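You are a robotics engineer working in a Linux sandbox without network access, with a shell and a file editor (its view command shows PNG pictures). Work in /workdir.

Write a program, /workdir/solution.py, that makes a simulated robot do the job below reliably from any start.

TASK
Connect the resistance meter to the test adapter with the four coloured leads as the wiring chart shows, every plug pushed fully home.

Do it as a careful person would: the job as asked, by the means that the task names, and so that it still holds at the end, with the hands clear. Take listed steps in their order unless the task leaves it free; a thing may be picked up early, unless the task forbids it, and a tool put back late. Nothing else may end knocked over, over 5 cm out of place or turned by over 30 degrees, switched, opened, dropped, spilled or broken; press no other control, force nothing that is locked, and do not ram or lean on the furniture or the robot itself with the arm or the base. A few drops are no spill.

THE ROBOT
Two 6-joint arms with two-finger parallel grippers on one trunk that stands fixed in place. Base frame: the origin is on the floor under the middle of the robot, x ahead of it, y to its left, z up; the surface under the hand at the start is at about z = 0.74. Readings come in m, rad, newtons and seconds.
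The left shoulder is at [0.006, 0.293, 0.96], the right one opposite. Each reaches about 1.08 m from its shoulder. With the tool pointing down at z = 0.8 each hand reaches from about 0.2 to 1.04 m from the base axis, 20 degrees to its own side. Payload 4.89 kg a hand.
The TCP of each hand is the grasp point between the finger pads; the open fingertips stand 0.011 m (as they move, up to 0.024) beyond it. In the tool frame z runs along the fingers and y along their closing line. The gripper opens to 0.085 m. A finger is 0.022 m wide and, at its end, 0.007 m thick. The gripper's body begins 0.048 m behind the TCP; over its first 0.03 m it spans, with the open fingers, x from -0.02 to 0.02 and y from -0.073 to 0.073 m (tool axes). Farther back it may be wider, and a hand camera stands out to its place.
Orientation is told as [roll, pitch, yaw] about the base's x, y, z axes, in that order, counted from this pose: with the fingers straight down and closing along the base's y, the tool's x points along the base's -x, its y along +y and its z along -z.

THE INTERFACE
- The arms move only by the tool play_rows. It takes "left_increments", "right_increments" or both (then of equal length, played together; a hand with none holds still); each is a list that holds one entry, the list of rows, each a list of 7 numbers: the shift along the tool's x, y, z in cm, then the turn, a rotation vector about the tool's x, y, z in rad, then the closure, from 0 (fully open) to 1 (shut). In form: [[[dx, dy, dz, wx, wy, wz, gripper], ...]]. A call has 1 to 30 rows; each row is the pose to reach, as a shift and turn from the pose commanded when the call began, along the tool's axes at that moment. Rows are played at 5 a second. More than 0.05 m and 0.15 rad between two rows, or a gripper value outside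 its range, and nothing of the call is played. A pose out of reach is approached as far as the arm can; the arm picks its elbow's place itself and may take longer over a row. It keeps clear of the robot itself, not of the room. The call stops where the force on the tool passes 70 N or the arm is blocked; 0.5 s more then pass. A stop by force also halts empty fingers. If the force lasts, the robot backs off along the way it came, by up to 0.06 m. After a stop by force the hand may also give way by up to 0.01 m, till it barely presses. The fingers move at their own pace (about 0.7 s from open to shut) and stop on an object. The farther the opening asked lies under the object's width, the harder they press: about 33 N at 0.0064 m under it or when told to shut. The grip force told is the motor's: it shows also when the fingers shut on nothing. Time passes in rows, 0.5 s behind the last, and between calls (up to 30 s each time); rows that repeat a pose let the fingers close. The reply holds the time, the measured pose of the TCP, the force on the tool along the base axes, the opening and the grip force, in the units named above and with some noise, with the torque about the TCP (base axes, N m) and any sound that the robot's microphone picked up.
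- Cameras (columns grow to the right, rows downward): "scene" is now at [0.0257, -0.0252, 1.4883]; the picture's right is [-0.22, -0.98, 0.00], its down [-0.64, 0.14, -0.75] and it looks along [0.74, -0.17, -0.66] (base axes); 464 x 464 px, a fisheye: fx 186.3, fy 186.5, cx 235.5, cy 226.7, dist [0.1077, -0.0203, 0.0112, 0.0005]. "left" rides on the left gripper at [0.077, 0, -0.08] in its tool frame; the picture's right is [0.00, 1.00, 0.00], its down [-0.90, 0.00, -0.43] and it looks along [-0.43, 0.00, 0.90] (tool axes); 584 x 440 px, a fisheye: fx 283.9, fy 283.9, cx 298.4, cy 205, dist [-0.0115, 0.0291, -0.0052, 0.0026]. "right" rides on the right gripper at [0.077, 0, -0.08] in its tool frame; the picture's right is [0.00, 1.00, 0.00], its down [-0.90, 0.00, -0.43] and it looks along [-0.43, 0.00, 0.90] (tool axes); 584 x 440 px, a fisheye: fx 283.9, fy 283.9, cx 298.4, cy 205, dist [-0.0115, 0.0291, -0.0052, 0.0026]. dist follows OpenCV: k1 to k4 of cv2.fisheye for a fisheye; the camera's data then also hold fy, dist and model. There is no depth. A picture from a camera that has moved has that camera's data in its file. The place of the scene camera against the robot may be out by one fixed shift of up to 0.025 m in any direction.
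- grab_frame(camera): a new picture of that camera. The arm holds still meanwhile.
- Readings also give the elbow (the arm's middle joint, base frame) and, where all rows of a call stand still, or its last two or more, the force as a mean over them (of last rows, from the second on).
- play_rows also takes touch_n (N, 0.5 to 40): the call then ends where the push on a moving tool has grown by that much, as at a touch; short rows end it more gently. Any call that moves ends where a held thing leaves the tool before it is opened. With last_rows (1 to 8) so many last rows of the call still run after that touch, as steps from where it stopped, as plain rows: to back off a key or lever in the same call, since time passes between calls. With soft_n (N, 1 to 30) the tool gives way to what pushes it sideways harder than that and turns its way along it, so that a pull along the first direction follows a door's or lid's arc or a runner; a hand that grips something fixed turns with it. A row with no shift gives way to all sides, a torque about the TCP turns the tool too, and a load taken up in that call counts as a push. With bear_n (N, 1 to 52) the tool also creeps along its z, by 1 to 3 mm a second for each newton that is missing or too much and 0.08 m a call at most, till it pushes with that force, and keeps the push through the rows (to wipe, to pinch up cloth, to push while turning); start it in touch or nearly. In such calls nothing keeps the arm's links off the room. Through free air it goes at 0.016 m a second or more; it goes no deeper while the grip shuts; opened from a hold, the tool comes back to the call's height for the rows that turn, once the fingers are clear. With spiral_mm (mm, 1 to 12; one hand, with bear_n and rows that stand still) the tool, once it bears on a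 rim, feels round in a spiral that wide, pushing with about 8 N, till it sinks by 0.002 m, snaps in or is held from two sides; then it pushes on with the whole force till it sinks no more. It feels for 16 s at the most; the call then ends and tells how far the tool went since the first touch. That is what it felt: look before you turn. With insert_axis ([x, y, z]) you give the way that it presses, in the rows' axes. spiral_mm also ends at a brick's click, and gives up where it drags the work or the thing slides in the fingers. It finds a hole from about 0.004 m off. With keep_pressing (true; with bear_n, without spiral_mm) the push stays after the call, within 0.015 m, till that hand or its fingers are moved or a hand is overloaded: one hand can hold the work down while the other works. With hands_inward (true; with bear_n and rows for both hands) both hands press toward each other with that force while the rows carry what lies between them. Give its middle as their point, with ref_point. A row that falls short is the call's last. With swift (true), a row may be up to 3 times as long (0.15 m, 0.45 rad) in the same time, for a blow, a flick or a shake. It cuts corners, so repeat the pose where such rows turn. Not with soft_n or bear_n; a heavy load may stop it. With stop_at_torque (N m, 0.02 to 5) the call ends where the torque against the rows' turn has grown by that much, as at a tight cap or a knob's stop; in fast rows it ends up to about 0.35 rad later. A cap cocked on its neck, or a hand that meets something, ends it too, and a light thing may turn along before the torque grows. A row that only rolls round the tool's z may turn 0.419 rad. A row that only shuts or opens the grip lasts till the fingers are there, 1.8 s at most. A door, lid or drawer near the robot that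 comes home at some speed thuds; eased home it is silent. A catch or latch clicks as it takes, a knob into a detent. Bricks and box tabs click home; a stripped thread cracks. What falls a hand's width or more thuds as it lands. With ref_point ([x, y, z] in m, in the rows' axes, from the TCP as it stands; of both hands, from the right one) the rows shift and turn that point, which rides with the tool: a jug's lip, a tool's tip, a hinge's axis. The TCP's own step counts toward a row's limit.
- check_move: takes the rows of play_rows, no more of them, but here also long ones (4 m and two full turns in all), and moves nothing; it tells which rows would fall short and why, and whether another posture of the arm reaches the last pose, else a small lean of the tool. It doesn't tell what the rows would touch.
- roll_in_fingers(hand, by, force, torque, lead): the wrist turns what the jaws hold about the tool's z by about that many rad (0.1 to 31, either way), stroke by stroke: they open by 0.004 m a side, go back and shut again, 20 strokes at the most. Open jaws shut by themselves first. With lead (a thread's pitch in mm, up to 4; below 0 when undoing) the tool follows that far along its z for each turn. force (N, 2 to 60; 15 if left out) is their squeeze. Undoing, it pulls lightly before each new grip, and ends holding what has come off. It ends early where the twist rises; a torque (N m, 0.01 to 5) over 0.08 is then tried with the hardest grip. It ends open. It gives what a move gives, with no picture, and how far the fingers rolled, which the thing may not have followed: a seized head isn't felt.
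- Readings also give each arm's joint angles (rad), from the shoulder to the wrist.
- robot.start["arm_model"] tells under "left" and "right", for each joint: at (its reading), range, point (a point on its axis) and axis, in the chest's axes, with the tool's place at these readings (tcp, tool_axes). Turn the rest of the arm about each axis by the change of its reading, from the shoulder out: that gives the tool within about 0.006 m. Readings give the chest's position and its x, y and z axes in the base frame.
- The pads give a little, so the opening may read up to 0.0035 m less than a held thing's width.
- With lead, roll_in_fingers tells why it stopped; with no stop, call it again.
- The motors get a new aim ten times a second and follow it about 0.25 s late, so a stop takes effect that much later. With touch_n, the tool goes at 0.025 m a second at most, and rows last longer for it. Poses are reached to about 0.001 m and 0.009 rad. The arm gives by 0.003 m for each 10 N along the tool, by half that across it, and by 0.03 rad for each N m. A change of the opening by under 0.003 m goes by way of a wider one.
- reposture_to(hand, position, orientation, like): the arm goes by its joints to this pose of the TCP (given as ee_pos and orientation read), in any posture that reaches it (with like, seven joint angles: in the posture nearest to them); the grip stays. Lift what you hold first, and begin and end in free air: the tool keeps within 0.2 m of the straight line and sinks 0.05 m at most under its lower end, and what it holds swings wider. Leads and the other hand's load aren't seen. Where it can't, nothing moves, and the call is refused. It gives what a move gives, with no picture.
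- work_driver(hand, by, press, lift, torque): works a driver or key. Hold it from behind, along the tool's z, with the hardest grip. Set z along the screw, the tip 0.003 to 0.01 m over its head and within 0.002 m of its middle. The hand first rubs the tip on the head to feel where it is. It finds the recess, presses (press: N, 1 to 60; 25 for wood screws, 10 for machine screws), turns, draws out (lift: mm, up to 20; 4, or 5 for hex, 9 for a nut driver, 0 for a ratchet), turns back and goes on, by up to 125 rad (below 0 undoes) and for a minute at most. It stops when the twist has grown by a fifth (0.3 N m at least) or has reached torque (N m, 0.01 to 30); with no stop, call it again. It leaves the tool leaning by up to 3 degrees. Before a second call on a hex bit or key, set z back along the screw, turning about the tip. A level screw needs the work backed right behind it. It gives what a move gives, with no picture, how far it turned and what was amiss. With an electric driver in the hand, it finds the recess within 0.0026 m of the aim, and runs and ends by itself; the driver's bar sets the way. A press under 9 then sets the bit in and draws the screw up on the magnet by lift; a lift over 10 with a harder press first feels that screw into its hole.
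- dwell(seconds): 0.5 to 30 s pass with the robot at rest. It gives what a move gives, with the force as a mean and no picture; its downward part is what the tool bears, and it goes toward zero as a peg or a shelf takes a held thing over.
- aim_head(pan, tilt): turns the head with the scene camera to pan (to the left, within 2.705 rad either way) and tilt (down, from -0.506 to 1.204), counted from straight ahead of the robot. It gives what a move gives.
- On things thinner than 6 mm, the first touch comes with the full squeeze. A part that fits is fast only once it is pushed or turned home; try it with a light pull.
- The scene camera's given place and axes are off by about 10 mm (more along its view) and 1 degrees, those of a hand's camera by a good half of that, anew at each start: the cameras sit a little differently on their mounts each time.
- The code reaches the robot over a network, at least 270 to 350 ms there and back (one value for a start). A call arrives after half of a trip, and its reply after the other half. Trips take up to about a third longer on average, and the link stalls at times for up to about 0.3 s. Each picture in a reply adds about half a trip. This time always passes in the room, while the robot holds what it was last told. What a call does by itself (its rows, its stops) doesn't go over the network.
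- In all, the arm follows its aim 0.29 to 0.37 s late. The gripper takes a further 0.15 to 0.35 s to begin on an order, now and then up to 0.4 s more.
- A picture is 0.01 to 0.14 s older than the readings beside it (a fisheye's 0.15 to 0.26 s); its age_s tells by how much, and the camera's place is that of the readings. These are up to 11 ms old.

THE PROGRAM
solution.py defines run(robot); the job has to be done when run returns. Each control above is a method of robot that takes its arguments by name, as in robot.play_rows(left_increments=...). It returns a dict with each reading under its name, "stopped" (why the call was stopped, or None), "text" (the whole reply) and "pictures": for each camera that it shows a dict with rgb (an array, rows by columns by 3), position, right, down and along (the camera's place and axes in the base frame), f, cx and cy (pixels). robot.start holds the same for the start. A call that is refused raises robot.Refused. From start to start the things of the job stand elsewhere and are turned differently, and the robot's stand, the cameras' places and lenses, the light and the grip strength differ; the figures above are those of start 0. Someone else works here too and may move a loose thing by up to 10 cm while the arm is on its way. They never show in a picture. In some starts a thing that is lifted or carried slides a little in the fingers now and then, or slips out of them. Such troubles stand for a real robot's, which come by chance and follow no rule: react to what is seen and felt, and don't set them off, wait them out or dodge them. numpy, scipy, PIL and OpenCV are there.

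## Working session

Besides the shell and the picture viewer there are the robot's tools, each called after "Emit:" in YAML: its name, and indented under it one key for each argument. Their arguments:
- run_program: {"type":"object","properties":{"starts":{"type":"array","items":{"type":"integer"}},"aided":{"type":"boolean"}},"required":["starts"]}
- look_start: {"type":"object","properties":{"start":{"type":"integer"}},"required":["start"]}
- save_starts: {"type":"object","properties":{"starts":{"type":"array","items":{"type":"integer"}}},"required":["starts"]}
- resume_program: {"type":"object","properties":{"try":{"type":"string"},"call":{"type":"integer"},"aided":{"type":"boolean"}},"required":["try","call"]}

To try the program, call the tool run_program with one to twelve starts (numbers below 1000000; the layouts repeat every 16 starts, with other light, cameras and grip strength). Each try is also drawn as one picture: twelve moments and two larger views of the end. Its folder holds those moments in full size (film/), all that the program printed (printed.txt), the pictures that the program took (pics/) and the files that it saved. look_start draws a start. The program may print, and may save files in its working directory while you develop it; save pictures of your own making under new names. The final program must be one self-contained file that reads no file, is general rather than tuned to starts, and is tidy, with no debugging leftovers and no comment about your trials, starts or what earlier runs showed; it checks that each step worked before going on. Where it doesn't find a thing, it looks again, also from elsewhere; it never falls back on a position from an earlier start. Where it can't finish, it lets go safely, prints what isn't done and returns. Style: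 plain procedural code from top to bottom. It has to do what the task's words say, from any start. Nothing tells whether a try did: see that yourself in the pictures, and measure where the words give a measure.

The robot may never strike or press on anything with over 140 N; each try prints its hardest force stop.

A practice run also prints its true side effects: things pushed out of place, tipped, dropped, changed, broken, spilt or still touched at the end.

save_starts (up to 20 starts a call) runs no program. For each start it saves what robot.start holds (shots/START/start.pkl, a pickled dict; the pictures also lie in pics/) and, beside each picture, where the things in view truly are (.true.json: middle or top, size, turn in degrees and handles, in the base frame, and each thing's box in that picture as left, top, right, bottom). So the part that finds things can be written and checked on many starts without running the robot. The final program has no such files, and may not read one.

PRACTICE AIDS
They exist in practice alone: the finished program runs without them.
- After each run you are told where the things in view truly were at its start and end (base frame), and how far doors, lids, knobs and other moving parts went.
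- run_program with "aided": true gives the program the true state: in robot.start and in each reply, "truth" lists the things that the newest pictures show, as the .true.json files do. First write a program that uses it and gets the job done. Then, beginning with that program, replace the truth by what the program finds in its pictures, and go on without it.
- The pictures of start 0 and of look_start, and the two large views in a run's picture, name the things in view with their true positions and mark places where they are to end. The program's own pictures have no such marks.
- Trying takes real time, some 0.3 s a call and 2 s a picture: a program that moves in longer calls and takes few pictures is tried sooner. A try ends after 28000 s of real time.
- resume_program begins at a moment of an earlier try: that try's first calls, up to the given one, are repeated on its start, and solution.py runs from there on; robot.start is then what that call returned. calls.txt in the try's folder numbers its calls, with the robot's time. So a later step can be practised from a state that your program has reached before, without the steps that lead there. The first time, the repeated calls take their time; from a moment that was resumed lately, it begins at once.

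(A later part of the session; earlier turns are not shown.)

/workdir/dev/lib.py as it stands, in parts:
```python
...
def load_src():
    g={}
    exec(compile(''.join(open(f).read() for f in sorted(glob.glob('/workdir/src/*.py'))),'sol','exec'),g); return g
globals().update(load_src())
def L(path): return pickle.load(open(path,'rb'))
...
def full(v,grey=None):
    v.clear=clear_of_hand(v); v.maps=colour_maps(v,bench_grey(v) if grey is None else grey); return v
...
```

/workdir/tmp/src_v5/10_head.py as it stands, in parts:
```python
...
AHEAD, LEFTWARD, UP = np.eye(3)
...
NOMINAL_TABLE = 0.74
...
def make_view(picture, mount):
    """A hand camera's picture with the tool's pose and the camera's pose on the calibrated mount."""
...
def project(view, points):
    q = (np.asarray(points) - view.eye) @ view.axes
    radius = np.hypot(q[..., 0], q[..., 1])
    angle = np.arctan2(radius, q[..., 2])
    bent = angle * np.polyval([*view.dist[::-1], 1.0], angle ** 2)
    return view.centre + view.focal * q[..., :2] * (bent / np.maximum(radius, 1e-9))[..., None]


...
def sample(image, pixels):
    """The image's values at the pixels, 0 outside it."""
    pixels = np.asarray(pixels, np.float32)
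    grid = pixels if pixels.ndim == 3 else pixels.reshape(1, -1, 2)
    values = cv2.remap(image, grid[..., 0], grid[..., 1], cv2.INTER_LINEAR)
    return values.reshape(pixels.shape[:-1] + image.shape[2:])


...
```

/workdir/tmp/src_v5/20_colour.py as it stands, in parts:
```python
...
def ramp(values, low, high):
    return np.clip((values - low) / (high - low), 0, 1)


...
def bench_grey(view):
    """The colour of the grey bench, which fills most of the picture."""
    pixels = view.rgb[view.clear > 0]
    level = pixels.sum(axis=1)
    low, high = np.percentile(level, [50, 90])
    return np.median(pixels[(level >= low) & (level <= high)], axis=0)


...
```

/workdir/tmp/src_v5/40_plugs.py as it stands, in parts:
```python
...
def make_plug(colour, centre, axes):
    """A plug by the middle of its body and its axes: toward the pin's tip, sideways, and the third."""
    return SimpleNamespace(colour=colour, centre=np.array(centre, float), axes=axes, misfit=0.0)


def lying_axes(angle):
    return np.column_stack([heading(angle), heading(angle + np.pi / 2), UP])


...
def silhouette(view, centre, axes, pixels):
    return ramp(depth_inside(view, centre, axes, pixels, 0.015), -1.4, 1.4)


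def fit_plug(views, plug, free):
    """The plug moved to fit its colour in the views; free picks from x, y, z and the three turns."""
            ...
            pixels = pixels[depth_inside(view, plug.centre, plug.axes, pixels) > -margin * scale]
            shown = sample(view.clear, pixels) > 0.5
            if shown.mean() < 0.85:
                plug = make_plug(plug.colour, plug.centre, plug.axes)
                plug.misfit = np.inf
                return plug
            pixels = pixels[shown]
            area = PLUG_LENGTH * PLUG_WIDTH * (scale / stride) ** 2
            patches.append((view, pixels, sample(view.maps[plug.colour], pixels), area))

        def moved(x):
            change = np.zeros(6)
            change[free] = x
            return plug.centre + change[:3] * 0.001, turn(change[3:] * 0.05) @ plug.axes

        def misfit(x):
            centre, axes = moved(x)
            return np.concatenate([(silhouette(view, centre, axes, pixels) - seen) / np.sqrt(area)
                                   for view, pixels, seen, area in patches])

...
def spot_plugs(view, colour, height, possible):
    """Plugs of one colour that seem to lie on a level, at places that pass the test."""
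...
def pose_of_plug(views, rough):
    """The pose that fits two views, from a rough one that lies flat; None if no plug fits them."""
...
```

View /workdir/tmp/a.png

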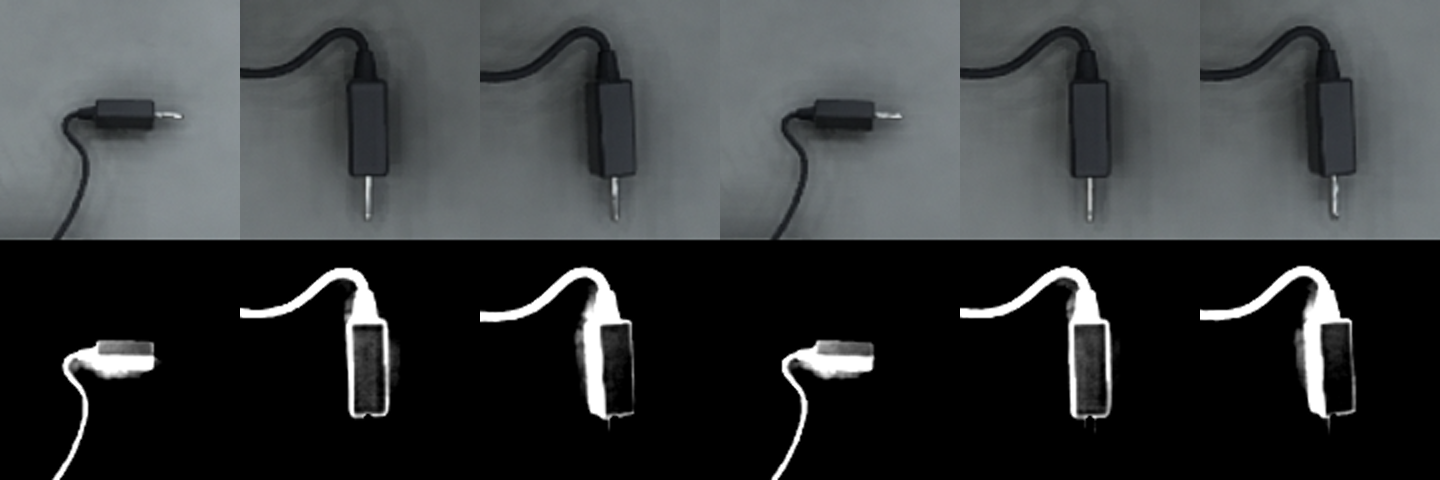

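```bash
cd /workdir && cat > tmp/g2.py <<'E'
exec(open('/workdir/dev/lib.py').read())
import re
cases=[]
for run in sorted(glob.glob('runs/01[01]_*')+glob.glob('runs/009_*')):
    D={d['n']:d for d in L(run+'/views.pkl')}
    for l in open(run+'/log.txt'):
        m=re.match(r'\[ *[\d.]+ v(\d+) c\d+\] measure (\w+) <black \[(.*?)\] a\[(.*?)\] m([\d.]+)> -> (.*)',l)
        if not m: continue
        n=int(m.group(1)); c=np.array(m.group(3).split(),float)/1000; a=np.array(m.group(4).split(),float)
        w=n
        while w>0 and D[w]['who'][0]=='measure_plug': w-=1
        if w==n or n-w>2: continue
        r=re.search(r' m([\d.]+)>',m.group(6))
        cases.append(dict(run=run,wide=D[w],close=D[w+1],c=c,a=a,m0=float(m.group(5)),m1=float(r.group(1)) if r else 9))
pickle.dump(cases,open('tmp/black_cases.pkl','wb'))
print(len(cases)); print(np.round(sorted(c['m0'] for c in cases),2)); print(np.round(sorted(c['m1'] for c in cases),2))
def mk(d):
    pic=dict(d['pic']); pic['rgb']=cv2.imdecode(pic['png'],1)[:,:,::-1].copy()
    v=full(make_view(pic,d['mount']),d['grey']); v.grey=d['grey']; return v
cases.sort(key=lambda c:-c['m1']); seen=set(); tiles=[]
for c in cases:
    if c['run'] in seen: continue
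    seen.add(c['run']); v=mk(c['close']); p=project(v,c['c']).astype(int); h=50
    pad=lambda im:cv2.copyMakeBorder(im,h,h,h,h,0)[p[1]:p[1]+2*h,p[0]:p[0]+2*h]
    rgb=cv2.GaussianBlur(v.rgb,(0,0),1.2)/v.grey.astype(np.float32)
    tint=((rgb[...,0]+rgb[...,2])/2-rgb[...,1])/(rgb[...,1]+0.02)
    g=lambda x:cv2.cvtColor(pad((np.clip(x,0,1)*255).astype(np.uint8)),cv2.COLOR_GRAY2RGB)
    tiles.append(np.vstack([pad(np.clip(v.rgb*1.5,0,255).astype(np.uint8)),g(v.maps['black']),g(0.3+tint*4)]))
    if len(tiles)==14: break
cv2.imwrite('tmp/a.png',cv2.resize(np.vstack([np.hstack(tiles[:7]),np.hstack(tiles[7:])]),None,fx=1.8,fy=1.8)[:,:,::-1])
E
python3 tmp/g2.py
```

```text
136
[0.02 0.03 0.03 0.03 0.03 0.03 0.03 0.03 0.03 0.03 0.03 0.03 0.03 0.03
 0.03 0.03 0.03 0.03 0.03 0.03 0.03 0.03 0.04 0.04 0.04 0.04 0.04 0.04
 0.04 0.04 0.04 0.04 0.04 0.04 0.04 0.04 0.04 0.04 0.04 0.04 0.04 0.04
 0.05 0.05 0.05 0.05 0.05 0.05 0.05 0.05 0.05 0.05 0.06 0.06 0.06 0.06
 0.06 0.06 0.06 0.06 0.06 0.06 0.07 0.07 0.07 0.07 0.08 0.08 0.08 0.08
 0.08 0.08 0.08 0.08 0.09 0.09 0.09 0.09 0.09 0.09 0.09 0.09 0.09 0.09
 0.09 0.09 0.1  0.1  0.1  0.1  0.11 0.12 0.13 0.13 0.13 0.13 0.14 0.14
 0.14 0.14 0.15 0.15 0.16 0.16 0.16 0.16 0.18 0.18 0.18 0.18 0.18 0.19
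 0.19 0.19 0.19 0.19 0.2  0.2  0.2  0.2  0.21 0.21 0.21 0.21 0.21 0.21
 0.21 0.21 0.22 0.22 0.22 0.22 0.23 0.25 0.27 0.3 ]
[0.02 0.03 0.03 0.03 0.03 0.03 0.04 0.04 0.04 0.04 0.04 0.05 0.05 0.05
 0.05 0.05 0.05 0.05 0.06 0.06 0.06 0.06 0.06 0.06 0.06 0.06 0.06 0.06
 0.06 0.06 0.06 0.06 0.06 0.07 0.07 0.07 0.07 0.07 0.07 0.07 0.07 0.07
 0.07 0.07 0.07 0.07 0.07 0.07 0.07 0.07 0.07 0.07 0.08 0.08 0.08 0.08
 0.08 0.08 0.08 0.08 0.08 0.09 0.09 0.09 0.09 0.09 0.09 0.09 0.09 0.1
 0.1  0.1  0.1  0.1  0.11 0.11 0.11 0.11 0.11 0.11 0.11 0.12 0.12 0.12
 0.13 0.13 0.13 0.13 0.13 0.13 0.13 0.13 0.13 0.13 0.13 0.14 0.14 0.14
 0.14 0.14 0.14 0.14 0.14 0.14 0.15 0.15 0.15 0.15 0.15 0.16 0.17 0.19
 0.19 0.2  0.2  0.21 0.21 0.23 0.24 9.   9.   9.   9.   9.   9.   9.
 9.   9.   9.   9.   9.   9.   9.   9.   9.   9.  ]
```

View /workdir/tmp/a.png

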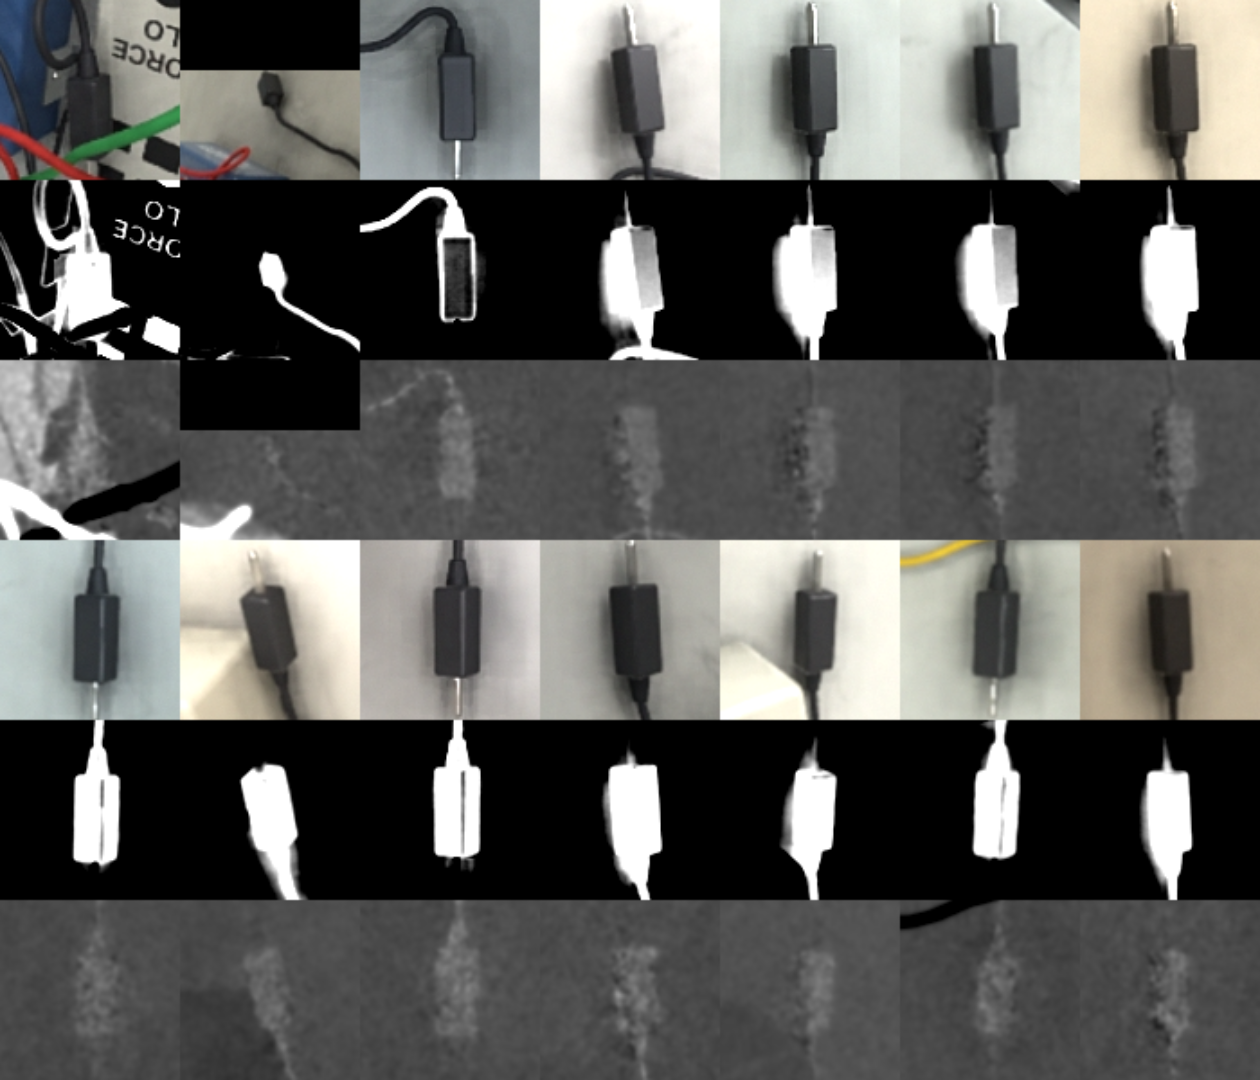

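```bash
cd /workdir && cat > tmp/g3.py <<'E'
exec(open('/workdir/dev/lib.py').read())
cases=L('tmp/black_cases.pkl')
def blackmap(view,grey,mode):
    rgb = cv2.GaussianBlur(view.rgb, (0, 0), 0.6) / grey.astype(np.float32)
    hue, _, value = cv2.split(cv2.cvtColor(rgb, cv2.COLOR_RGB2HSV))
    vivid = (value - rgb.min(axis=2)) / (value + 0.06)
    span = int(0.035 * view.focal[0] / max(view.eye[2] - NOMINAL_TABLE, 0.12)) | 1
    surroundings = np.minimum(cv2.morphologyEx(value, cv2.MORPH_CLOSE, np.ones((span, span), np.uint8)), 1) + 0.001
    ratio=value/surroundings
    dark=ramp(ratio, 0.60, 0.38)
    if mode==1:
        k=int(span*0.45)|1
        dark=np.maximum(dark,cv2.morphologyEx(dark,cv2.MORPH_CLOSE,cv2.getStructuringElement(cv2.MORPH_ELLIPSE,(k,k)))*ramp(ratio,0.75,0.65))
    if mode==2:
        s=cv2.GaussianBlur(rgb,(0,0),1.2); tint=((s[...,0]+s[...,2])/2-s[...,1])/(s[...,1]+0.02)
        dark=np.maximum(dark,ramp(tint,0.015,0.035)*ramp(ratio,0.75,0.65))
    if mode==3:
        k=int(span*0.45)|1
        d2=ramp(ratio,0.52,0.34)
        dark=np.maximum(d2,cv2.morphologyEx(dark,cv2.MORPH_CLOSE,cv2.getStructuringElement(cv2.MORPH_ELLIPSE,(k,k)))*ramp(ratio,0.75,0.65))
    return dark* ramp(vivid, 0.40, 0.27)
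def mk(d):
    pic=dict(d['pic']); pic['rgb']=cv2.imdecode(pic['png'],1)[:,:,::-1].copy()
    v=full(make_view(pic,d['mount']),d['grey']); v.grey=d['grey']; return v
cases=[c for c in cases if c['c'][2]<0.76]
cases.sort(key=lambda c:-c['m1'])
part=int(sys.argv[1])
for c in (cases[:40]+cases[40::8])[part::2]:
    w,k=mk(c['wide']),mk(c['close']); out=''; ref=None
    for mode in (0,1,2):
        for v in (w,k): v.maps['black']=blackmap(v,v.grey,mode)
        r=fit_plug([w],make_plug('black',c['c'],lying_axes(np.arctan2(c['a'][1],c['a'][0]))),[0,1,5])
        p=pose_of_plug([w,k],r)
        if ref is None: ref=(p or r).centre
        out+=f' | {r.misfit:.2f} '+('None' if p is None else f'{p.misfit:.2f} {np.round((p.centre-ref)*1000,1)}')
    print(c['run'][5:],c['close']['n'],out,flush=True)
E
python3 tmp/g3.py 0 > tmp/o0.txt & python3 tmp/g3.py 1 > tmp/o1.txt; wait; cat tmp/o0.txt tmp/o1.txt | sort
```

```text
009_start0 17  | 0.10 0.13 [0. 0. 0.] | 0.18 0.19 [ 0.2 -0.2  0. ] | 0.10 0.13 [ 0. -0.  0.]
009_start0 27  | 0.18 0.20 [0. 0. 0.] | 0.19 0.12 [-0.6 -0.3  1.5] | 0.18 0.12 [-0.4  0.3  1.4]
009_start0 88  | 0.05 0.13 [0. 0. 0.] | 0.05 0.16 [0.3 0.  0. ] | 0.05 0.13 [-0.  0.  0.]
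009_start0 90  | 0.05 None | 0.05 None | 0.05 None
009_start0 90  | 0.19 0.24 [0. 0. 0.] | 0.24 None | 0.22 None
009_start0 95  | 0.05 0.15 [0. 0. 0.] | 0.05 0.15 [0. 0. 0.] | 0.04 0.15 [-0.1  0.   0. ]
009_start0 97  | 0.20 0.20 [0. 0. 0.] | 0.24 0.15 [-2.2 -3.   7.4] | 0.20 0.20 [ 0.4  0.9 -1.7]
009_start12 29  | 0.08 0.21 [0. 0. 0.] | 0.08 0.21 [0.1 0.  0. ] | 0.08 0.21 [0. 0. 0.]
009_start12 43  | 0.09 0.08 [0. 0. 0.] | 0.10 0.10 [-0.1  0.2  0. ] | 0.09 0.08 [0. 0. 0.]
009_start12 48  | 0.09 None | 0.09 None | 0.09 None
009_start12 50  | 0.09 0.08 [0. 0. 0.] | 0.09 0.10 [0.1 0.3 0. ] | 0.09 0.08 [0. 0. 0.]
009_start12 50  | 0.21 0.14 [0. 0. 0.] | 0.22 0.15 [ 0.1 -0.   0. ] | 0.21 0.14 [0. 0. 0.]
009_start12 54  | 0.21 0.14 [0. 0. 0.] | 0.22 0.15 [ 0.1 -0.   0. ] | 0.21 0.14 [0. 0. 0.]
009_start12 56  | 0.10 0.08 [0. 0. 0.] | 0.10 0.10 [-0.2  0.2  0. ] | 0.10 0.08 [0. 0. 0.]
009_start12 59  | 0.09 None | 0.09 None | 0.09 None
009_start12 64  | 0.10 0.08 [0. 0. 0.] | 0.10 0.10 [0.2 0.4 0. ] | 0.10 0.08 [0. 0. 0.]
009_start12 64  | 0.22 0.14 [0. 0. 0.] | 0.23 0.16 [ 0.1 -0.   0. ] | 0.22 0.14 [0. 0. 0.]
009_start12 69  | 0.08 0.07 [0. 0. 0.] | 0.08 0.09 [0.2 0.5 0. ] | 0.08 0.07 [ 0. -0.  0.]
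009_start12 69  | 0.21 0.14 [0. 0. 0.] | 0.21 0.15 [ 0.2 -0.   0. ] | 0.21 0.14 [0. 0. 0.]
009_start12 74  | 0.09 0.08 [0. 0. 0.] | 0.09 0.10 [0.1 0.4 0. ] | 0.09 0.08 [0. 0. 0.]
009_start12 74  | 0.23 0.15 [0. 0. 0.] | 0.23 0.16 [ 0.1 -0.   0. ] | 0.22 0.15 [-0.  0.  0.]
009_start12 77  | 0.22 0.14 [0. 0. 0.] | 0.23 0.15 [ 0.1 -0.   0. ] | 0.22 0.13 [-0.  0.  0.]
009_start12 79  | 0.08 None | 0.08 None | 0.08 None
009_start12 81  | 0.08 0.08 [0. 0. 0.] | 0.09 0.10 [-0.1  0.2  0. ] | 0.08 0.08 [0. 0. 0.]
009_start12 81  | 0.22 0.13 [0. 0. 0.] | 0.22 0.15 [ 0.1 -0.   0. ] | 0.22 0.13 [0. 0. 0.]
009_start12 84  | 0.22 0.19 [0. 0. 0.] | 0.22 0.18 [-0. -0.  0.] | 0.22 0.19 [-0.  0.  0.]
009_start15 38  | 0.03 0.03 [0. 0. 0.] | 0.03 0.04 [-0.1 -0.1  0. ] | 0.03 0.03 [-0.  0.  0.]
009_start15 85  | 0.16 0.14 [0. 0. 0.] | 0.18 0.15 [0.1 0.1 0. ] | 0.16 0.13 [-0. -0.  0.]
009_start15 87  | 0.07 0.24 [0. 0. 0.] | 0.09 0.27 [ 0.3 -0.   0. ] | 0.06 0.23 [-0.1  0.   0. ]
010_start21 25  | 0.03 0.06 [0. 0. 0.] | 0.03 0.07 [-0.1  0.   0. ] | 0.03 0.06 [0. 0. 0.]
010_start23 22  | 0.03 0.07 [0. 0. 0.] | 0.03 0.07 [ 0. -0.  0.] | 0.03 0.07 [0. 0. 0.]
010_start26 19  | 0.04 0.05 [0. 0. 0.] | 0.04 0.05 [ 0.1 -0.   0. ] | 0.04 0.05 [0. 0. 0.]
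010_start28 18  | 0.06 0.21 [0. 0. 0.] | 0.06 0.22 [-0. -0.  0.] | 0.06 0.21 [-0.  0.  0.]
010_start28 22  | 0.22 0.15 [0. 0. 0.] | 0.23 0.17 [ 0.1 -0.   0. ] | 0.22 0.15 [-0.  0.  0.]
011_start17 18  | 0.04 0.10 [0. 0. 0.] | 0.04 0.11 [-0.2  0.   0. ] | 0.04 0.10 [-0. -0.  0.]
011_start19 23  | 0.07 0.06 [0. 0. 0.] | 0.08 0.06 [-0.1 -0.1  0. ] | 0.07 0.06 [-0. -0.  0.]
011_start19 25  | 0.07 0.11 [0. 0. 0.] | 0.07 0.10 [-0.  -0.1  0. ] | 0.07 0.10 [-0.  0.  0.]
011_start22 18  | 0.04 0.08 [0. 0. 0.] | 0.03 0.08 [-0.  0.  0.] | 0.04 0.08 [0. 0. 0.]
011_start22 20  | 0.03 0.07 [0. 0. 0.] | 0.03 0.07 [-0.  0.  0.] | 0.03 0.07 [0. 0. 0.]
011_start27 24  | 0.06 0.17 [0. 0. 0.] | 0.06 0.18 [-0.1 -0.   0. ] | 0.06 0.17 [-0. -0.  0.]
011_start29 23  | 0.21 0.23 [0. 0. 0.] | 0.38 None | 0.21 0.20 [0. 0. 0.]
011_start29 25  | 0.20 None | 0.34 None | 0.21 0.21 [-1.9  0.9  0. ]
011_start29 28  | 0.20 None | 0.30 None | 0.21 0.21 [-2.   1.1  0. ]
011_start29 31  | 0.21 None | 0.39 None | 0.22 None
011_start29 42  | inf None | inf None | inf None
011_start29 42  | inf None | inf None | inf None
011_start30 35  | 0.19 0.16 [0. 0. 0.] | 0.15 0.13 [-0.1  0.1  0. ] | 0.18 0.10 [-0.3  0.3 -0.2]
011_start30 46  | 0.14 0.14 [0. 0. 0.] | 0.14 0.13 [0. 0. 0.] | 0.14 0.14 [-0. -0.  0.]
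011_start30 48  | 0.13 0.13 [0. 0. 0.] | 0.13 0.12 [-0. -0.  0.] | 0.13 0.12 [ 0.1 -0.   0. ]
011_start30 52  | 0.19 0.14 [0. 0. 0.] | 0.19 0.14 [-0. -0.  0.] | 0.19 0.14 [-0.  0.  0.]
011_start30 54  | 0.09 0.19 [0. 0. 0.] | 0.09 0.18 [0.1 0.1 0. ] | 0.09 0.19 [0. 0. 0.]
011_start39 21  | 0.13 0.09 [0. 0. 0.] | 0.13 0.09 [-0.   0.2  0.2] | 0.13 0.09 [0. 0. 0.]
```

Emit:
save_starts:
  starts: [1000,1001,1002,1003,1004,1005,1006,1007,1008,1009,1010,1011,1012,1013,1014,1015,1016,1017,1018,1019]

```text
shots/1000: start.pkl, pics/000_scene.true.json, pics/000_right.true.json, pics/000_left.true.json
shots/1001: start.pkl, pics/000_scene.true.json, pics/000_right.true.json, pics/000_left.true.json
shots/1002: start.pkl, pics/000_scene.true.json, pics/000_right.true.json, pics/000_left.true.json
shots/1003: start.pkl, pics/000_scene.true.json, pics/000_right.true.json, pics/000_left.true.json
shots/1004: start.pkl, pics/000_scene.true.json, pics/000_right.true.json, pics/000_left.true.json
shots/1005: start.pkl, pics/000_scene.true.json, pics/000_right.true.json, pics/000_left.true.json
shots/1006: start.pkl, pics/000_scene.true.json, pics/000_right.true.json, pics/000_left.true.json
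shots/1007: start.pkl, pics/000_scene.true.json, pics/000_right.true.json, pics/000_left.true.json
shots/1008: start.pkl, pics/000_scene.true.json, pics/000_right.true.json, pics/000_left.true.json
shots/1009: start.pkl, pics/000_scene.true.json, pics/000_right.true.json, pics/000_left.true.json
shots/1010: start.pkl, pics/000_scene.true.json, pics/000_right.true.json, pics/000_left.true.json
shots/1011: start.pkl, pics/000_scene.true.json, pics/000_right.true.json, pics/000_left.true.json
shots/1012: start.pkl, pics/000_scene.true.json, pics/000_right.true.json, pics/000_left.true.json
shots/1013: start.pkl, pics/000_scene.true.json, pics/000_right.true.json, pics/000_left.true.json
shots/1014: start.pkl, pics/000_scene.true.json, pics/000_right.true.json, pics/000_left.true.json
shots/1015: start.pkl, pics/000_scene.true.json, pics/000_right.true.json, pics/000_left.true.json
shots/1016: start.pkl, pics/000_scene.true.json, pics/000_right.true.json, pics/000_left.true.json
shots/1017: start.pkl, pics/000_scene.true.json, pics/000_right.true.json, pics/000_left.true.json
shots/1018: start.pkl, pics/000_scene.true.json, pics/000_right.true.json, pics/000_left.true.json
shots/1019: start.pkl, pics/000_scene.true.json, pics/000_right.true.json, pics/000_left.true.json
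```

Emit:
save_starts:
  starts: [1020,1021,1022,1023,1024,1025,1026,1027,1028,1029,1030,1031,1032,1033,1034,1035,1036,1037,1038,1039]

```text
shots/1020: start.pkl, pics/000_scene.true.json, pics/000_right.true.json, pics/000_left.true.json
shots/1021: start.pkl, pics/000_scene.true.json, pics/000_right.true.json, pics/000_left.true.json
shots/1022: start.pkl, pics/000_scene.true.json, pics/000_right.true.json, pics/000_left.true.json
shots/1023: start.pkl, pics/000_scene.true.json, pics/000_right.true.json, pics/000_left.true.json
shots/1024: start.pkl, pics/000_scene.true.json, pics/000_right.true.json, pics/000_left.true.json
shots/1025: start.pkl, pics/000_scene.true.json, pics/000_right.true.json, pics/000_left.true.json
shots/1026: start.pkl, pics/000_scene.true.json, pics/000_right.true.json, pics/000_left.true.json
shots/1027: start.pkl, pics/000_scene.true.json, pics/000_right.true.json, pics/000_left.true.json
shots/1028: start.pkl, pics/000_scene.true.json, pics/000_right.true.json, pics/000_left.true.json
shots/1029: start.pkl, pics/000_scene.true.json, pics/000_right.true.json, pics/000_left.true.json
shots/1030: start.pkl, pics/000_scene.true.json, pics/000_right.true.json, pics/000_left.true.json
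shots/1031: start.pkl, pics/000_scene.true.json, pics/000_right.true.json, pics/000_left.true.json
shots/1032: start.pkl, pics/000_scene.true.json, pics/000_right.true.json, pics/000_left.true.json
shots/1033: start.pkl, pics/000_scene.true.json, pics/000_right.true.json, pics/000_left.true.json
shots/1034: start.pkl, pics/000_scene.true.json, pics/000_right.true.json, pics/000_left.true.json
shots/1035: start.pkl, pics/000_scene.true.json, pics/000_right.true.json, pics/000_left.true.json
shots/1036: start.pkl, pics/000_scene.true.json, pics/000_right.true.json, pics/000_left.true.json
shots/1037: start.pkl, pics/000_scene.true.json, pics/000_right.true.json, pics/000_left.true.json
shots/1038: start.pkl, pics/000_scene.true.json, pics/000_right.true.json, pics/000_left.true.json
shots/1039: start.pkl, pics/000_scene.true.json, pics/000_right.true.json, pics/000_left.true.json
```

Emit:
save_starts:
  starts: [1040,1041,1042,1043,1044,1045,1046,1047,1048,1049,1050,1051,1052,1053,1054,1055,1056,1057,1058,1059]

```text
shots/1040: start.pkl, pics/000_scene.true.json, pics/000_right.true.json, pics/000_left.true.json
shots/1041: start.pkl, pics/000_scene.true.json, pics/000_right.true.json, pics/000_left.true.json
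shots/1042: start.pkl, pics/000_scene.true.json, pics/000_right.true.json, pics/000_left.true.json
shots/1043: start.pkl, pics/000_scene.true.json, pics/000_right.true.json, pics/000_left.true.json
shots/1044: start.pkl, pics/000_scene.true.json, pics/000_right.true.json, pics/000_left.true.json
shots/1045: start.pkl, pics/000_scene.true.json, pics/000_right.true.json, pics/000_left.true.json
shots/1046: start.pkl, pics/000_scene.true.json, pics/000_right.true.json, pics/000_left.true.json
shots/1047: start.pkl, pics/000_scene.true.json, pics/000_right.true.json, pics/000_left.true.json
shots/1048: start.pkl, pics/000_scene.true.json, pics/000_right.true.json, pics/000_left.true.json
shots/1049: start.pkl, pics/000_scene.true.json, pics/000_right.true.json, pics/000_left.true.json
shots/1050: start.pkl, pics/000_scene.true.json, pics/000_right.true.json, pics/000_left.true.json
shots/1051: start.pkl, pics/000_scene.true.json, pics/000_right.true.json, pics/000_left.true.json
shots/1052: start.pkl, pics/000_scene.true.json, pics/000_right.true.json, pics/000_left.true.json
shots/1053: start.pkl, pics/000_scene.true.json, pics/000_right.true.json, pics/000_left.true.json
shots/1054: start.pkl, pics/000_scene.true.json, pics/000_right.true.json, pics/000_left.true.json
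shots/1055: start.pkl, pics/000_scene.true.json, pics/000_right.true.json, pics/000_left.true.json
shots/1056: start.pkl, pics/000_scene.true.json, pics/000_right.true.json, pics/000_left.true.json
shots/1057: start.pkl, pics/000_scene.true.json, pics/000_right.true.json, pics/000_left.true.json
shots/1058: start.pkl, pics/000_scene.true.json, pics/000_right.true.json, pics/000_left.true.json
shots/1059: start.pkl, pics/000_scene.true.json, pics/000_right.true.json, pics/000_left.true.json
```

```bash
cd /workdir && ls shots | wc -l; ls shots/1000 shots/1000/pics; python3 -c "
import json;d=json.load(open('shots/1000/pics/000_left.true.json'));print([t for t in d['things'] if 'black' in t['name']])"
```

```text
76
shots/1000:
pics
start.pkl

shots/1000/pics:
000_left.json
000_left.png
000_left.true.json
000_right.json
000_right.png
000_right.true.json
000_scene.json
000_scene.png
000_scene.true.json
[{'name': 'black lead', 'centre': [0.823, -0.027, 0.744], 'corners': [[0.883, 0.049, 0.746], [0.736, -0.072, 0.747], [0.743, -0.129, 0.747], [0.91, 0.007, 0.745]], 'top_z': 0.747, 'box': [182, 243, 285, 315]}, {'name': 'black plug', 'centre': [0.707, -0.075, 0.747], 'size': [0.014, 0.014, 0.061], 'yaw': -83.0, 'tilt': 90, 'foot_top_z': [0.74, 0.754], 'box': [200, 212, 215, 244]}, {'name': 'black plug', 'centre': [0.714, -0.133, 0.747], 'size': [0.014, 0.014, 0.061], 'yaw': -83.0, 'tilt': 90, 'foot_top_z': [0.74, 0.754], 'box': [171, 216, 186, 247]}]
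```

```bash
cd /workdir && cat > tmp/g4.py <<'E'
exec(open('/workdir/dev/lib.py').read())
import warnings; warnings.simplefilter('ignore')
def ratio_of(view,grey):
    rgb = cv2.GaussianBlur(view.rgb, (0, 0), 0.6) / grey.astype(np.float32)
    hue, _, value = cv2.split(cv2.cvtColor(rgb, cv2.COLOR_RGB2HSV))
    span = int(0.035 * view.focal[0] / max(view.eye[2] - NOMINAL_TABLE, 0.12)) | 1
    surroundings = np.minimum(cv2.morphologyEx(value, cv2.MORPH_CLOSE, np.ones((span, span), np.uint8)), 1) + 0.001
    return value/surroundings
res=[]
for k in sorted(map(int,os.listdir('shots'))):
    S=L(f'shots/{k}/start.pkl'); v=make_view(S['pictures']['left'],np.zeros(6)); v=full(v); g=bench_grey(v); r=ratio_of(v,g)
    T=[t for t in json.load(open(f'shots/{k}/pics/000_left.true.json'))['things'] if t['name']=='black plug']
    found=spot_plugs(v,'black',0.74,lambda p:any(np.linalg.norm(p[:2]-t['centre'][:2])<0.03 for t in T))
    for t in T:
        px=project(v,np.array(t['centre']))
        if sample(v.clear,px[None])[0]<0.5 or t['centre'][2]>0.755: continue
        near=[p for p in found if np.linalg.norm(p.centre[:2]-t['centre'][:2])<0.022]
        p=near[0] if near else None
        c=p.centre if p else np.array(t['centre'])
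        top=sample(r,project(v,c+UP*0.007)[None])[0]
        res.append((9 if p is None else p.misfit,k,top,np.linalg.norm(c-v.eye),px,v.rgb,v.maps['black']))
res.sort(key=lambda x:-x[0])
print(len(res)); print([(round(m,2),k,round(float(t),2),round(d,2)) for m,k,t,d,*_ in res[:30]])
print(np.percentile([x[2] for x in res],[5,25,50,75,95,100]))
tiles=[]
for m,k,t,d,px,rgb,bm in res[:20]:
    h=30;p=px.astype(int); pad=lambda im:cv2.copyMakeBorder(im,h,h,h,h,0)[p[1]:p[1]+2*h,p[0]:p[0]+2*h]
    tiles.append(np.vstack([pad(rgb.astype(np.uint8)),cv2.cvtColor(pad((bm*255).astype(np.uint8)),cv2.COLOR_GRAY2RGB)]))
cv2.imwrite('tmp/a.png',cv2.resize(np.vstack([np.hstack(tiles[:10]),np.hstack(tiles[10:])]),None,fx=2.4,fy=2.4,interpolation=cv2.INTER_CUBIC)[:,:,::-1])
E
python3 tmp/g4.py
```

```text
59
[(9, 0, 0.3, np.float64(0.51)), (9, 2, 0.41, np.float64(0.5)), (9, 11, 0.29, np.float64(0.5)), (9, 1009, 0.3, np.float64(0.42)), (9, 1012, 0.62, np.float64(0.4)), (9, 1016, 0.67, np.float64(0.44)), (9, 1019, 0.55, np.float64(0.44)), (9, 1021, 0.39, np.float64(0.5)), (9, 1025, 0.67, np.float64(0.41)), (9, 1042, 0.32, np.float64(0.46)), (9, 1052, 0.59, np.float64(0.48)), (9, 1053, 0.3, np.float64(0.49)), (9, 1057, 0.31, np.float64(0.42)), (9, 1058, 0.32, np.float64(0.5)), (np.float64(0.18), 1003, 0.3, np.float64(0.48)), (np.float64(0.17), 1003, 0.29, np.float64(0.51)), (np.float64(0.17), 1009, 0.3, np.float64(0.43)), (np.float64(0.16), 1041, 0.29, np.float64(0.5)), (np.float64(0.15), 1041, 0.3, np.float64(0.52)), (np.float64(0.14), 1054, 0.29, np.float64(0.5)), (np.float64(0.14), 1032, 0.31, np.float64(0.5)), (np.float64(0.13), 1057, 0.28, np.float64(0.43)), (np.float64(0.13), 1054, 0.28, np.float64(0.52)), (np.float64(0.12), 1022, 0.29, np.float64(0.53)), (np.float64(0.12), 1032, 0.3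, np.float64(0.52)), (np.float64(0.11), 1022, 0.3, np.float64(0.5)), (np.float64(0.11), 11, 0.29, np.float64(0.48)), (np.float64(0.1), 1058, 0.3, np.float64(0.52)), (np.float64(0.1), 1047, 0.3, np.float64(0.45)), (np.float64(0.1), 1016, 0.29, np.float64(0.47))]
[0.2693602  0.28829052 0.29777718 0.31125364 0.59617276 0.67196763]
```

View /workdir/tmp/a.png

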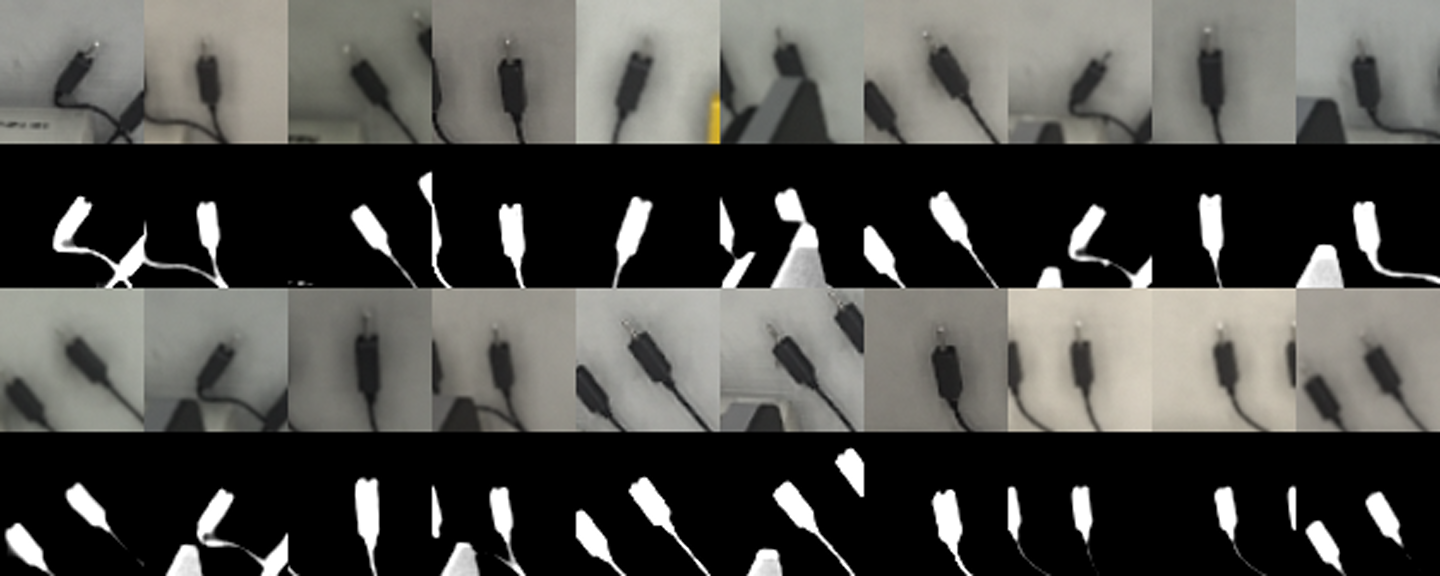

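```bash
cd /workdir && cat > tmp/g5.py <<'E'
import glob
src=''.join(open(f).read() for f in sorted(glob.glob('/workdir/src/*.py')))
exec(open('/workdir/dev/lib.py').read())
src=src.replace("patches.append((view, pixels, sample(view.maps[plug.colour], pixels), area))","patches.append((view, pixels, (sample(view.least, pixels),sample(view.most,pixels)), area))")
src=src.replace("(silhouette(view, centre, axes, pixels) - seen) / np.sqrt(area)","_ex(silhouette(view, centre, axes, pixels), seen) / np.sqrt(area)")
exec(src)
def _ex(s,b): return s-np.clip(s,*b)
cases=L('tmp/black_cases.pkl')
def setmaps(view,grey,mode):
    rgb = cv2.GaussianBlur(view.rgb, (0, 0), 0.6) / grey.astype(np.float32)
    hue, _, value = cv2.split(cv2.cvtColor(rgb, cv2.COLOR_RGB2HSV))
    vivid = (value - rgb.min(axis=2)) / (value + 0.06)
    span = int(0.035 * view.focal[0] / max(view.eye[2] - NOMINAL_TABLE, 0.12)) | 1
    surroundings = np.minimum(cv2.morphologyEx(value, cv2.MORPH_CLOSE, np.ones((span, span), np.uint8)), 1) + 0.001
    ratio=value/surroundings; g=ramp(vivid, 0.40, 0.27)
    a,b=[((.6,.38),(.6,.38)),((.6,.38),(.74,.58)),((.5,.33),(.74,.58))][mode]
    view.least=ramp(ratio,*a)*g; view.most=ramp(ratio,*b)*g
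def mk(d):
    pic=dict(d['pic']); pic['rgb']=cv2.imdecode(pic['png'],1)[:,:,::-1].copy()
    v=full(make_view(pic,d['mount']),d['grey']); v.grey=d['grey']; return v
cases.sort(key=lambda c:-c['m1'])
part=int(sys.argv[1])
cases=[c for c in cases if not (c['run'].endswith('009_start12') and c['close']['n']>56)]
for c in (cases[:40]+cases[40::10])[part::2]:
    w,k=mk(c['wide']),mk(c['close']); out=''; ref=None
    for mode in (0,1,2):
        for v in (w,k): setmaps(v,v.grey,mode)
        r=fit_plug([w],make_plug('black',c['c'],lying_axes(np.arctan2(c['a'][1],c['a'][0]))),[0,1,5])
        p=pose_of_plug([w,k],r)
        if ref is None: ref=(p or r).centre
        out+=f' | {r.misfit:.2f} '+('None' if p is None else f'{p.misfit:.2f} {np.round((p.centre-ref)*1000,1)}')
    print(c['run'][5:],c['close']['n'],np.round(c['c']*1000),out,flush=True)
E
python3 tmp/g5.py 0 > tmp/o0.txt & python3 tmp/g5.py 1 > tmp/o1.txt; wait; cat tmp/o0.txt tmp/o1.txt | sort | tr -s ' '
```

```text
009_start0 17 [775. 16. 746.] | 0.10 0.13 [0. 0. 0.] | 0.07 0.12 [ 0. -0. 0.] | 0.05 0.08 [ 0.4 -0.2 0. ]
009_start0 27 [735. -17. 746.] | 0.18 0.20 [0. 0. 0.] | 0.16 0.06 [-0.4 0.2 1.4] | 0.05 0.02 [-0.4 -0.1 1.4]
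009_start0 80 [ 853. -202. 802.] | inf None | inf None | inf None
009_start0 80 [ 874. -197. 802.] | inf None | inf None | inf None
009_start0 88 [ 744. -447. 746.] | 0.05 0.13 [0. 0. 0.] | 0.04 0.12 [0.1 0.1 0. ] | 0.00 0.04 [-0.2 0.7 0. ]
009_start0 90 [ 740. -447. 746.] | 0.05 None | 0.03 None | 0.01 None
009_start0 90 [ 897. -211. 746.] | 0.19 0.24 [0. 0. 0.] | 0.09 0.18 [-0.1 0.6 0. ] | 0.02 0.07 [ 0. -0.1 0. ]
009_start0 95 [ 723. -395. 746.] | 0.05 0.15 [0. 0. 0.] | 0.03 0.13 [0.1 0. 0. ] | 0.00 0.05 [-0.3 0.8 0. ]
009_start0 97 [ 795. -211. 746.] | 0.20 0.20 [0. 0. 0.] | 0.11 0.12 [ 6.2 10.8 -17.6] | 0.04 0.06 [ 6. 10.7 -17.6]
009_start10 39 [784. -41. 746.] | 0.06 0.05 [0. 0. 0.] | 0.02 0.02 [-0.2 0.1 0. ] | 0.01 0.01 [-0.2 0.1 0. ]
009_start12 29 [737. -5. 747.] | 0.08 0.21 [0. 0. 0.] | 0.07 0.19 [ 0. -0.1 0. ] | 0.01 0.09 [ 0.5 -0.4 0. ]
009_start12 43 [ 720. -354. 747.] | 0.09 0.08 [0. 0. 0.] | 0.07 0.05 [0. 0.2 0. ] | 0.02 0.02 [-0.1 0. 0. ]
009_start12 43 [773. -64. 747.] | 0.19 0.12 [0. 0. 0.] | 0.19 0.12 [-0. -0. 0.] | 0.09 0.06 [ 0.1 -0. 0. ]
009_start12 46 [772. -64. 747.] | 0.20 0.13 [0. 0. 0.] | 0.19 0.13 [ 0. -0. 0.] | 0.10 0.07 [ 0.2 -0. 0. ]
009_start12 48 [ 721. -354. 747.] | 0.09 None | 0.07 0.26 [2.2 0.7 0. ] | 0.02 0.15 [2.4 0.6 0. ]
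009_start12 50 [ 721. -354. 747.] | 0.09 0.08 [0. 0. 0.] | 0.07 0.06 [0. 0.2 0. ] | 0.02 0.03 [-0.2 0.2 0. ]
009_start12 50 [773. -64. 747.] | 0.21 0.14 [0. 0. 0.] | 0.21 0.13 [ 0. -0. 0.] | 0.11 0.08 [ 0.1 -0. 0. ]
009_start12 54 [773. -65. 747.] | 0.21 0.14 [0. 0. 0.] | 0.21 0.13 [ 0. -0. 0.] | 0.12 0.08 [ 0.1 -0. 0. ]
009_start12 56 [ 720. -354. 747.] | 0.10 0.08 [0. 0. 0.] | 0.08 0.06 [-0.1 0.2 0. ] | 0.02 0.03 [-0.2 0.1 0. ]
009_start12 56 [772. -64. 747.] | 0.21 0.13 [0. 0. 0.] | 0.21 0.13 [ 0. -0. 0.] | 0.11 0.08 [0.3 0. 0. ]
009_start15 42 [898. -2. 746.] | 0.15 0.08 [0. 0. 0.] | 0.15 0.13 [ 1.5 0.3 -2.6] | 0.05 0.02 [-0.6 -0. 0.9]
009_start15 58 [ 698. -302. 746.] | 0.16 0.13 [0. 0. 0.] | 0.13 0.12 [0.1 0.1 0. ] | 0.06 0.05 [0. 0. 0.]
009_start15 71 [ 683. -348. 746.] | 0.16 0.11 [0. 0. 0.] | 0.09 0.20 [ 0.9 -0.3 -2. ] | 0.07 0.13 [ 1.6 -0.5 -2. ]
009_start15 85 [ 688. -431. 746.] | 0.16 0.14 [0. 0. 0.] | 0.14 0.11 [ 0.1 -0.1 0. ] | 0.03 0.04 [ 0.2 -0. 0. ]
009_start15 87 [ 667. -411. 746.] | 0.07 0.24 [0. 0. 0.] | 0.05 0.19 [-0. -0.4 0. ] | 0.01 0.09 [ 0.4 -0.7 0. ]
009_start2 25 [ 684. -124. 747.] | 0.10 0.07 [0. 0. 0.] | 0.09 0.05 [-0.2 -0.1 0.2] | 0.04 0.01 [-0.1 -0.2 0.4]
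009_start9 25 [811. 57. 747.] | 0.08 0.12 [0. 0. 0.] | 0.07 0.09 [-0. -0. 0.] | 0.01 0.04 [-0.1 -0. 0. ]
010_start23 26 [729. 30. 747.] | 0.04 0.06 [0. 0. 0.] | 0.03 0.05 [ 0. -0. 0.] | 0.01 0.02 [ 0.1 -0.1 0. ]
010_start28 18 [736. -4. 747.] | 0.06 0.21 [0. 0. 0.] | 0.05 0.20 [-0.1 -0.2 0. ] | 0.01 0.12 [ 0.5 -0.5 0. ]
010_start28 22 [772. -64. 747.] | 0.22 0.15 [0. 0. 0.] | 0.21 0.15 [ 0. -0.1 0. ] | 0.13 0.08 [ 0.2 -0.1 0. ]
010_start31 17 [841. 42. 747.] | 0.03 0.04 [0. 0. 0.] | 0.01 0.02 [-0.1 -0.1 0. ] | 0.01 0.01 [-0.2 -0.1 0. ]
010_start31 24 [792. 98. 747.] | 0.06 0.10 [0. 0. 0.] | 0.04 0.06 [-0. -0. 0.] | 0.00 0.02 [-0. -0. 0.]
011_start22 20 [728. 135. 747.] | 0.03 0.07 [0. 0. 0.] | 0.02 0.05 [-0. -0. 0.] | 0.00 0.02 [ 0.3 -0.3 0. ]
011_start27 19 [711. -9. 747.] | 0.18 0.12 [0. 0. 0.] | 0.17 0.11 [ 0. -0.1 0. ] | 0.05 0.05 [ 0.2 -0. 0. ]
011_start27 24 [685. -83. 747.] | 0.06 0.17 [0. 0. 0.] | 0.04 0.16 [-0.1 -0. 0. ] | 0.01 0.08 [0. 0.1 0. ]
011_start29 18 [777. -32. 747.] | 0.09 0.12 [0. 0. 0.] | 0.06 0.10 [-0.1 0. 0. ] | 0.04 0.07 [ 0. -0.1 0. ]
011_start29 23 [741. -66. 747.] | 0.21 0.23 [0. 0. 0.] | 0.18 0.15 [-0.1 0.1 0. ] | 0.06 0.08 [ 0.4 -0.1 0. ]
011_start29 25 [705. -47. 747.] | 0.20 None | 0.14 0.11 [-2. 0.9 0. ] | 0.03 0.04 [-2.4 0.7 0. ]
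011_start29 28 [705. -48. 747.] | 0.20 None | 0.13 0.12 [-2.1 0.8 0. ] | 0.03 0.05 [-2.5 0.8 0. ]
011_start29 31 [706. -48. 747.] | 0.21 None | 0.16 0.16 [-2.5 1. 0. ] | 0.06 0.08 [-2.2 0.7 0. ]
011_start29 42 [ 876. -498. 747.] | inf None | inf None | inf None
011_start29 42 [702. -47. 747.] | inf None | inf None | inf None
011_start30 35 [ 673. -221. 746.] | 0.19 0.16 [0. 0. 0.] | 0.08 0.05 [-0.3 0.6 0. ] | 0.01 0.02 [-0.1 0.7 0. ]
011_start30 46 [ 722. -353. 746.] | 0.14 0.14 [0. 0. 0.] | 0.13 0.11 [ 0.3 -0. 0. ] | 0.02 0.05 [ 0.3 -0. 0. ]
011_start30 48 [ 730. -360. 746.] | 0.13 0.13 [0. 0. 0.] | 0.12 0.09 [ 0.2 -0. 0. ] | 0.02 0.04 [0.3 0.1 0. ]
011_start30 50 [ 676. -379. 746.] | 0.16 0.13 [0. 0. 0.] | 0.15 0.12 [ 0.2 -0. 0. ] | 0.04 0.05 [0.3 0.1 0. ]
011_start30 52 [ 686. -368. 746.] | 0.19 0.14 [0. 0. 0.] | 0.18 0.12 [ 0.2 -0.1 0. ] | 0.05 0.05 [0.4 0.1 0. ]
011_start30 54 [ 642. -349. 746.] | 0.09 0.19 [0. 0. 0.] | 0.08 0.16 [-0. -0.2 0. ] | 0.01 0.05 [ 0.1 -0.3 0. ]
```

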